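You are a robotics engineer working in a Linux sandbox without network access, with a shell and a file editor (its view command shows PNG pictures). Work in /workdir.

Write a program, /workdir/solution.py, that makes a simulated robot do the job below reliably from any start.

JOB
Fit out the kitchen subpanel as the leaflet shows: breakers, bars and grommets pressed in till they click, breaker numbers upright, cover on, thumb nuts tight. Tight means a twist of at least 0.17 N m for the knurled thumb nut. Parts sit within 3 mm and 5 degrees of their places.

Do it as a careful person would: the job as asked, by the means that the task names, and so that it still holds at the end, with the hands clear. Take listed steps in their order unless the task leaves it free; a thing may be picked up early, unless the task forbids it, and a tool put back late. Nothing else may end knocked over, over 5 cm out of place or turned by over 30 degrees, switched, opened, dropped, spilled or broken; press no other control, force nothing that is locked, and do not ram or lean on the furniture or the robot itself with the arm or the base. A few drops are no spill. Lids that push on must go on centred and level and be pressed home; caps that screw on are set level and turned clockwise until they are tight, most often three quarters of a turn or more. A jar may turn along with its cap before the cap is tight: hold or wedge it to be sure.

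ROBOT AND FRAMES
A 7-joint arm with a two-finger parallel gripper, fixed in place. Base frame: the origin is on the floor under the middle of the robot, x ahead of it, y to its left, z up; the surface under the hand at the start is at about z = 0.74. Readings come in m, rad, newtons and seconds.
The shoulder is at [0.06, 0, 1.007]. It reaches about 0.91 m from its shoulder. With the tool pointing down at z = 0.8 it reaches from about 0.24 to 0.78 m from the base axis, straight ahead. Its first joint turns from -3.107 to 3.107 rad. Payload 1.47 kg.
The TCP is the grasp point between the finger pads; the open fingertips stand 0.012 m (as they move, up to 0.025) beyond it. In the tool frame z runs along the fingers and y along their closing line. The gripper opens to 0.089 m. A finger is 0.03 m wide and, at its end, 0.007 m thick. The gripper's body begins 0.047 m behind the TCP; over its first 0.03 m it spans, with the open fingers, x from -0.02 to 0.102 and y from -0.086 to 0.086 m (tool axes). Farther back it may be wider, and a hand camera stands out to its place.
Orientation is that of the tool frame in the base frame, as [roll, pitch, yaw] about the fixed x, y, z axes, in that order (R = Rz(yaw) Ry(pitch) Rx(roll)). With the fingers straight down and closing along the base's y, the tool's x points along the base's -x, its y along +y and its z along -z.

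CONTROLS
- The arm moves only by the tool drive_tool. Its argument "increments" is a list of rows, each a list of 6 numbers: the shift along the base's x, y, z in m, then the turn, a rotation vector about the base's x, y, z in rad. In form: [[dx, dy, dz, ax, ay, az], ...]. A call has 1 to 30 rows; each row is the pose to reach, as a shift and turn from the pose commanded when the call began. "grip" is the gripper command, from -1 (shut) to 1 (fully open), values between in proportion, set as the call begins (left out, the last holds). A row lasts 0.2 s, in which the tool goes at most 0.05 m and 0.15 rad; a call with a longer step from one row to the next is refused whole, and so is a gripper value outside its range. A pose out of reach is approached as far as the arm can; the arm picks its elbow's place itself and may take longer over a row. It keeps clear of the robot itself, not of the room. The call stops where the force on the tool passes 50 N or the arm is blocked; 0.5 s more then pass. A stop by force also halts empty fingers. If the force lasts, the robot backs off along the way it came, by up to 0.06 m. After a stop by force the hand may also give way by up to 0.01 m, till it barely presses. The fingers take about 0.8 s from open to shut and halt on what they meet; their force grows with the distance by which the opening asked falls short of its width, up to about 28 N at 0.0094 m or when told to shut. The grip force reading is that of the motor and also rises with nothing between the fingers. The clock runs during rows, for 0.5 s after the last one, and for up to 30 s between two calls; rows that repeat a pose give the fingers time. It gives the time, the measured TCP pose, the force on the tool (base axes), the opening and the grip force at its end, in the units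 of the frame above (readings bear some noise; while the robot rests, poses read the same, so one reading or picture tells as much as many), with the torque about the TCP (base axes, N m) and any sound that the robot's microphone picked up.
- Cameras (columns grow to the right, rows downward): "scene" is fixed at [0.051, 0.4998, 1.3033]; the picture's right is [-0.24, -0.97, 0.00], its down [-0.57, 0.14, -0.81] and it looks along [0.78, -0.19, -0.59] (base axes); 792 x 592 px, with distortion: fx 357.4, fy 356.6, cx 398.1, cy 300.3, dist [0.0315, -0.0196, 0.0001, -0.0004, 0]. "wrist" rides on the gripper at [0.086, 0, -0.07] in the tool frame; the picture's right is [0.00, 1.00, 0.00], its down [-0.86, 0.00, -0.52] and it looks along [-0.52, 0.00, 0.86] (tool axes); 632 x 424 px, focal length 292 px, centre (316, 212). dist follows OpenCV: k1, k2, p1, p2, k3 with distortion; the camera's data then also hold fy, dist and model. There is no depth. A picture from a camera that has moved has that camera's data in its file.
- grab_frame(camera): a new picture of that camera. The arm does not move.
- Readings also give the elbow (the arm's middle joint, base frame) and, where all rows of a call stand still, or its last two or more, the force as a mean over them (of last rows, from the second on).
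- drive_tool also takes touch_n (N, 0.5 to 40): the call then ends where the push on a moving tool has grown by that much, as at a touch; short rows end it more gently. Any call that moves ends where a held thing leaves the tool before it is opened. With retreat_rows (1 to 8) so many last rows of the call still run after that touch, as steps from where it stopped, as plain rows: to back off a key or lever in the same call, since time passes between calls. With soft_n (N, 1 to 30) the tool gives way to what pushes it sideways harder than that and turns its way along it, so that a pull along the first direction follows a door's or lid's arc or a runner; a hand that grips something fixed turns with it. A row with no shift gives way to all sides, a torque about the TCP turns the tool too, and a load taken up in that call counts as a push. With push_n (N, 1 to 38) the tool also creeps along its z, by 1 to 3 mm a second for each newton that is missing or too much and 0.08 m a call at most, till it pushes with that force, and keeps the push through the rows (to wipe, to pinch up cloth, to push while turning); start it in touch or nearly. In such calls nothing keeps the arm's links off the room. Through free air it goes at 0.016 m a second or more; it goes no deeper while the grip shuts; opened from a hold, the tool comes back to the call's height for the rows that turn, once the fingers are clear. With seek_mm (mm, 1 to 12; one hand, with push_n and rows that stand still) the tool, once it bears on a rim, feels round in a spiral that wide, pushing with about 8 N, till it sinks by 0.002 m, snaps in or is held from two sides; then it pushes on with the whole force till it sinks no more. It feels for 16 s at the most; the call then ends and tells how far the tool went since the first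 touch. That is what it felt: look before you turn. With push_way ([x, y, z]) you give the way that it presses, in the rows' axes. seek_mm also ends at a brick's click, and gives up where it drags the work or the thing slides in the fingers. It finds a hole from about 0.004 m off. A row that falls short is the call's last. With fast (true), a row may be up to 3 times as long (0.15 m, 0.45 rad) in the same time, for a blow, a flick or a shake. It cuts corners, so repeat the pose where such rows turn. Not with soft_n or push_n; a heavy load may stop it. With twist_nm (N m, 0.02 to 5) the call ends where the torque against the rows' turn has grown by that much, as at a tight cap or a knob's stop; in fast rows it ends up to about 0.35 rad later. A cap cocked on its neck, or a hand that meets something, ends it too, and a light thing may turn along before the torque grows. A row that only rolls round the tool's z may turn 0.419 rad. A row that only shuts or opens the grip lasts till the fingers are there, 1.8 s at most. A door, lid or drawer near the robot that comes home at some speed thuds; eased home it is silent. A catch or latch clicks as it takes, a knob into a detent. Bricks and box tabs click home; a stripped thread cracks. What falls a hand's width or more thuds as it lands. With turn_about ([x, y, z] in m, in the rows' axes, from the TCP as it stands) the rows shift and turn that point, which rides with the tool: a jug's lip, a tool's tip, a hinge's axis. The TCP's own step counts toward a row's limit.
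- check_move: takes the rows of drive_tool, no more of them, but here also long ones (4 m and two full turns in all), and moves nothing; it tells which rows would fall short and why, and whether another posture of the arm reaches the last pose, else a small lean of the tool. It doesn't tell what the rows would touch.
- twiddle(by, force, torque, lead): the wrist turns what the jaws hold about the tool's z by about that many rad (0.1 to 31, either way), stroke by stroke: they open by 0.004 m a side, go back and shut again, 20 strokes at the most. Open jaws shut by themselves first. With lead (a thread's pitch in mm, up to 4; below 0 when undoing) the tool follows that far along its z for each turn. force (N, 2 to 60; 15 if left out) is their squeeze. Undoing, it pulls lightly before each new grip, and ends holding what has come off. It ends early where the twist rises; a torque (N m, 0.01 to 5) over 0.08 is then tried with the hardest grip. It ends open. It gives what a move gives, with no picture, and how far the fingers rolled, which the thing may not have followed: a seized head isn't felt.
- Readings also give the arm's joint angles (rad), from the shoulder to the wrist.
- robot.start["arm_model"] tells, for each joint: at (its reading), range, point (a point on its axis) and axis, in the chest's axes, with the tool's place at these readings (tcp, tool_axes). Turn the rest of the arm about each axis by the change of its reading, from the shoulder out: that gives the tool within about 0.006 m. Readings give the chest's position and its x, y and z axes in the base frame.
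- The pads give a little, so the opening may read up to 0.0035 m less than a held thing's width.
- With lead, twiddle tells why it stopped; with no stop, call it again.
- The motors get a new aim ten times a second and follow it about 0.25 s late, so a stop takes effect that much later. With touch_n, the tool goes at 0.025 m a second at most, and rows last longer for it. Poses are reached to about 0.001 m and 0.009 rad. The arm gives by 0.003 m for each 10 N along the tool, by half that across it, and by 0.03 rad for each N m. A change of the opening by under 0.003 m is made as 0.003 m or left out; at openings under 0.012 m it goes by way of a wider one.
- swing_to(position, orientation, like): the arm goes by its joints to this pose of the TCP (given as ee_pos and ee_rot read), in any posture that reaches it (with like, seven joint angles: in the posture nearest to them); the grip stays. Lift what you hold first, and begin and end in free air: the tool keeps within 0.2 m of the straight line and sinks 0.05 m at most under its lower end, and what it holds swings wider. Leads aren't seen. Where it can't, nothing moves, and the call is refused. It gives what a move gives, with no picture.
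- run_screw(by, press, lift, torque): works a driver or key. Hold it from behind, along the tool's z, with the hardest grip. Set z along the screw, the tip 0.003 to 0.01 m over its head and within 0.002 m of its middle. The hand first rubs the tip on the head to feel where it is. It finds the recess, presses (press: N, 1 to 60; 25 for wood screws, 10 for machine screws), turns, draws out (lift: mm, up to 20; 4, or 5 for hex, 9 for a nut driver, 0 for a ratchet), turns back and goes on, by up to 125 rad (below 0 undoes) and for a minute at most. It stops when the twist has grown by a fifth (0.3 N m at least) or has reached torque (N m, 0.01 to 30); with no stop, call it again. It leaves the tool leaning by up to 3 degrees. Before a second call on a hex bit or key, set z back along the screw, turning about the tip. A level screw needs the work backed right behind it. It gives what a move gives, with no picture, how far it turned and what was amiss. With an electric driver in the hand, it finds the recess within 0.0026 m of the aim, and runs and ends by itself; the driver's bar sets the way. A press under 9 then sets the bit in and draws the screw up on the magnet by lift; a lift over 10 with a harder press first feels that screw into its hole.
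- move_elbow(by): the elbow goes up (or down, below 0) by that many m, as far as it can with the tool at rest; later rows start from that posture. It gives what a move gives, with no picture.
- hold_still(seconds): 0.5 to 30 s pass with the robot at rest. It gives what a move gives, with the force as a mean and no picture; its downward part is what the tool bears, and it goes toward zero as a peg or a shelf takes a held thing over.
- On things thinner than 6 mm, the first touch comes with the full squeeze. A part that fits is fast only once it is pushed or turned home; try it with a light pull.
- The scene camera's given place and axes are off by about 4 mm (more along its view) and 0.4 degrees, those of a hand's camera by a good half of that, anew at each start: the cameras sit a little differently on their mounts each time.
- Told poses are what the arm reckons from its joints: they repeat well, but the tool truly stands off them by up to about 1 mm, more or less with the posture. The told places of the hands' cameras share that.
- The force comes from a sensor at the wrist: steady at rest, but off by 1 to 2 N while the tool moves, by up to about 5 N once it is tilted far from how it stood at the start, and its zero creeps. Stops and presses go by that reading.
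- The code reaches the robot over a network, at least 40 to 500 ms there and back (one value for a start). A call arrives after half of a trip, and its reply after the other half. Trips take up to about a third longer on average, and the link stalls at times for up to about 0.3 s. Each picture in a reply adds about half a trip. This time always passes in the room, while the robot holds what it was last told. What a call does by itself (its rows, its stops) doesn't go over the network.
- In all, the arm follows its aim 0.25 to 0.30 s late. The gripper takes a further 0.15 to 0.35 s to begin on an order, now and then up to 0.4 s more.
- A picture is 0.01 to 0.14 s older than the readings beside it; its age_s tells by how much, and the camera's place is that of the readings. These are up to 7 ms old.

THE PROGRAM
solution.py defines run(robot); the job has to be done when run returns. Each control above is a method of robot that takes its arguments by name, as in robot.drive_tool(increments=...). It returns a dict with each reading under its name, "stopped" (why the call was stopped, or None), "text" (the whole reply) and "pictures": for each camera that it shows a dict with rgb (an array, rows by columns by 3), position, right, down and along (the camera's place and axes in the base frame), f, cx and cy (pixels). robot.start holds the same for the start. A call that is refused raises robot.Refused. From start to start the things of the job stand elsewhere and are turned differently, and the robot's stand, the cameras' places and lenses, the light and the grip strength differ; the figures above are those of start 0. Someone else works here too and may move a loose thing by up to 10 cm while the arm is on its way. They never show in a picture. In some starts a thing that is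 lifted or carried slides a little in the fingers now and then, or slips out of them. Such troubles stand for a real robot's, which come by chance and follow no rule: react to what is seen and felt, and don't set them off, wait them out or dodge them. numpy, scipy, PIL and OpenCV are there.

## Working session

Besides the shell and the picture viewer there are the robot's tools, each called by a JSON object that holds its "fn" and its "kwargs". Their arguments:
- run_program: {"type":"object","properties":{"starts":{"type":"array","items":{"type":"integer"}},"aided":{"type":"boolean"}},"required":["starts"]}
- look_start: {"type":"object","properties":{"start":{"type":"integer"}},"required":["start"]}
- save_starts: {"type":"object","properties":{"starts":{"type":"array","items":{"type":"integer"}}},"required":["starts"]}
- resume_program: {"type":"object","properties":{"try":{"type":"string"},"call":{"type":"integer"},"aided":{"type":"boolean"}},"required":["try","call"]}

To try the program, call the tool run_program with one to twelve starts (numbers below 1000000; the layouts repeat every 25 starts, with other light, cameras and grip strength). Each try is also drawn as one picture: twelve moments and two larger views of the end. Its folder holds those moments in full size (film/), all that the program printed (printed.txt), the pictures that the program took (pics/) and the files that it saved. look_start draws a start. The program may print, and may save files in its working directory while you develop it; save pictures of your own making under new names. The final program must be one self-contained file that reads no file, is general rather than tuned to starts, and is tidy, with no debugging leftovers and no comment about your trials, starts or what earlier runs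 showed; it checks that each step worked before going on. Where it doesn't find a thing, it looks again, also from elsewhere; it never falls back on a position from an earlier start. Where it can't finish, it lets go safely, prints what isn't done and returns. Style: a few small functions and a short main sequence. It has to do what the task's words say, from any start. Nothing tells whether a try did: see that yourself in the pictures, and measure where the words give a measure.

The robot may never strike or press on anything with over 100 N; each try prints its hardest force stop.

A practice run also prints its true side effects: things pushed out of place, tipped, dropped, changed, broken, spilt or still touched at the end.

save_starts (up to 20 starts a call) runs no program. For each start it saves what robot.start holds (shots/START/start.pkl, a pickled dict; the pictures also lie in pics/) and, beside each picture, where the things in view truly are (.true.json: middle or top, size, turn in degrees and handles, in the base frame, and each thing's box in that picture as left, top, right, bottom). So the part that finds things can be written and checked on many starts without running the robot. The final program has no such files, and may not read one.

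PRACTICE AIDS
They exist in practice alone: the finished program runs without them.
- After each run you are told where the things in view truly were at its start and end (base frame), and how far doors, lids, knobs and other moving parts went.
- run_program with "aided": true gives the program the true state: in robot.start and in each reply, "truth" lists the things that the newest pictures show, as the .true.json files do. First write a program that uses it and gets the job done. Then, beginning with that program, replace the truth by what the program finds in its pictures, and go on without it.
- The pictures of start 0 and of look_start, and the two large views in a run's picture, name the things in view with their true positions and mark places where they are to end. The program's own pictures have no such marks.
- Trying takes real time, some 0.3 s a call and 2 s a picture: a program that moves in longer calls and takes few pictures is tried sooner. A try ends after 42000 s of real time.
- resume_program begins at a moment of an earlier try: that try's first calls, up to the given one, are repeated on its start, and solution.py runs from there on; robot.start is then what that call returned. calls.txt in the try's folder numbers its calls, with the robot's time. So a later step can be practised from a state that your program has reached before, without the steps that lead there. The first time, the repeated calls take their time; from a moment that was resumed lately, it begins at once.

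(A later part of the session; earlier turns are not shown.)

View /workdir/v/a.png

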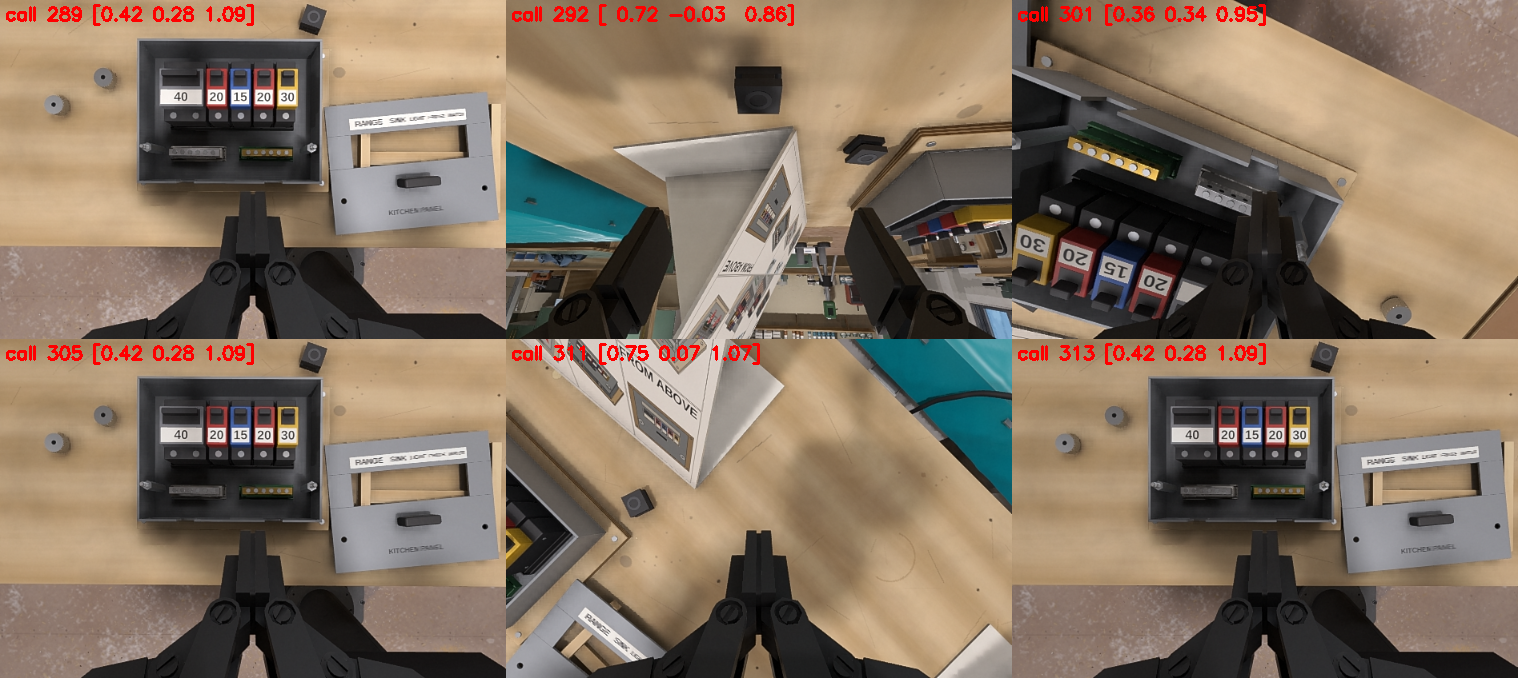

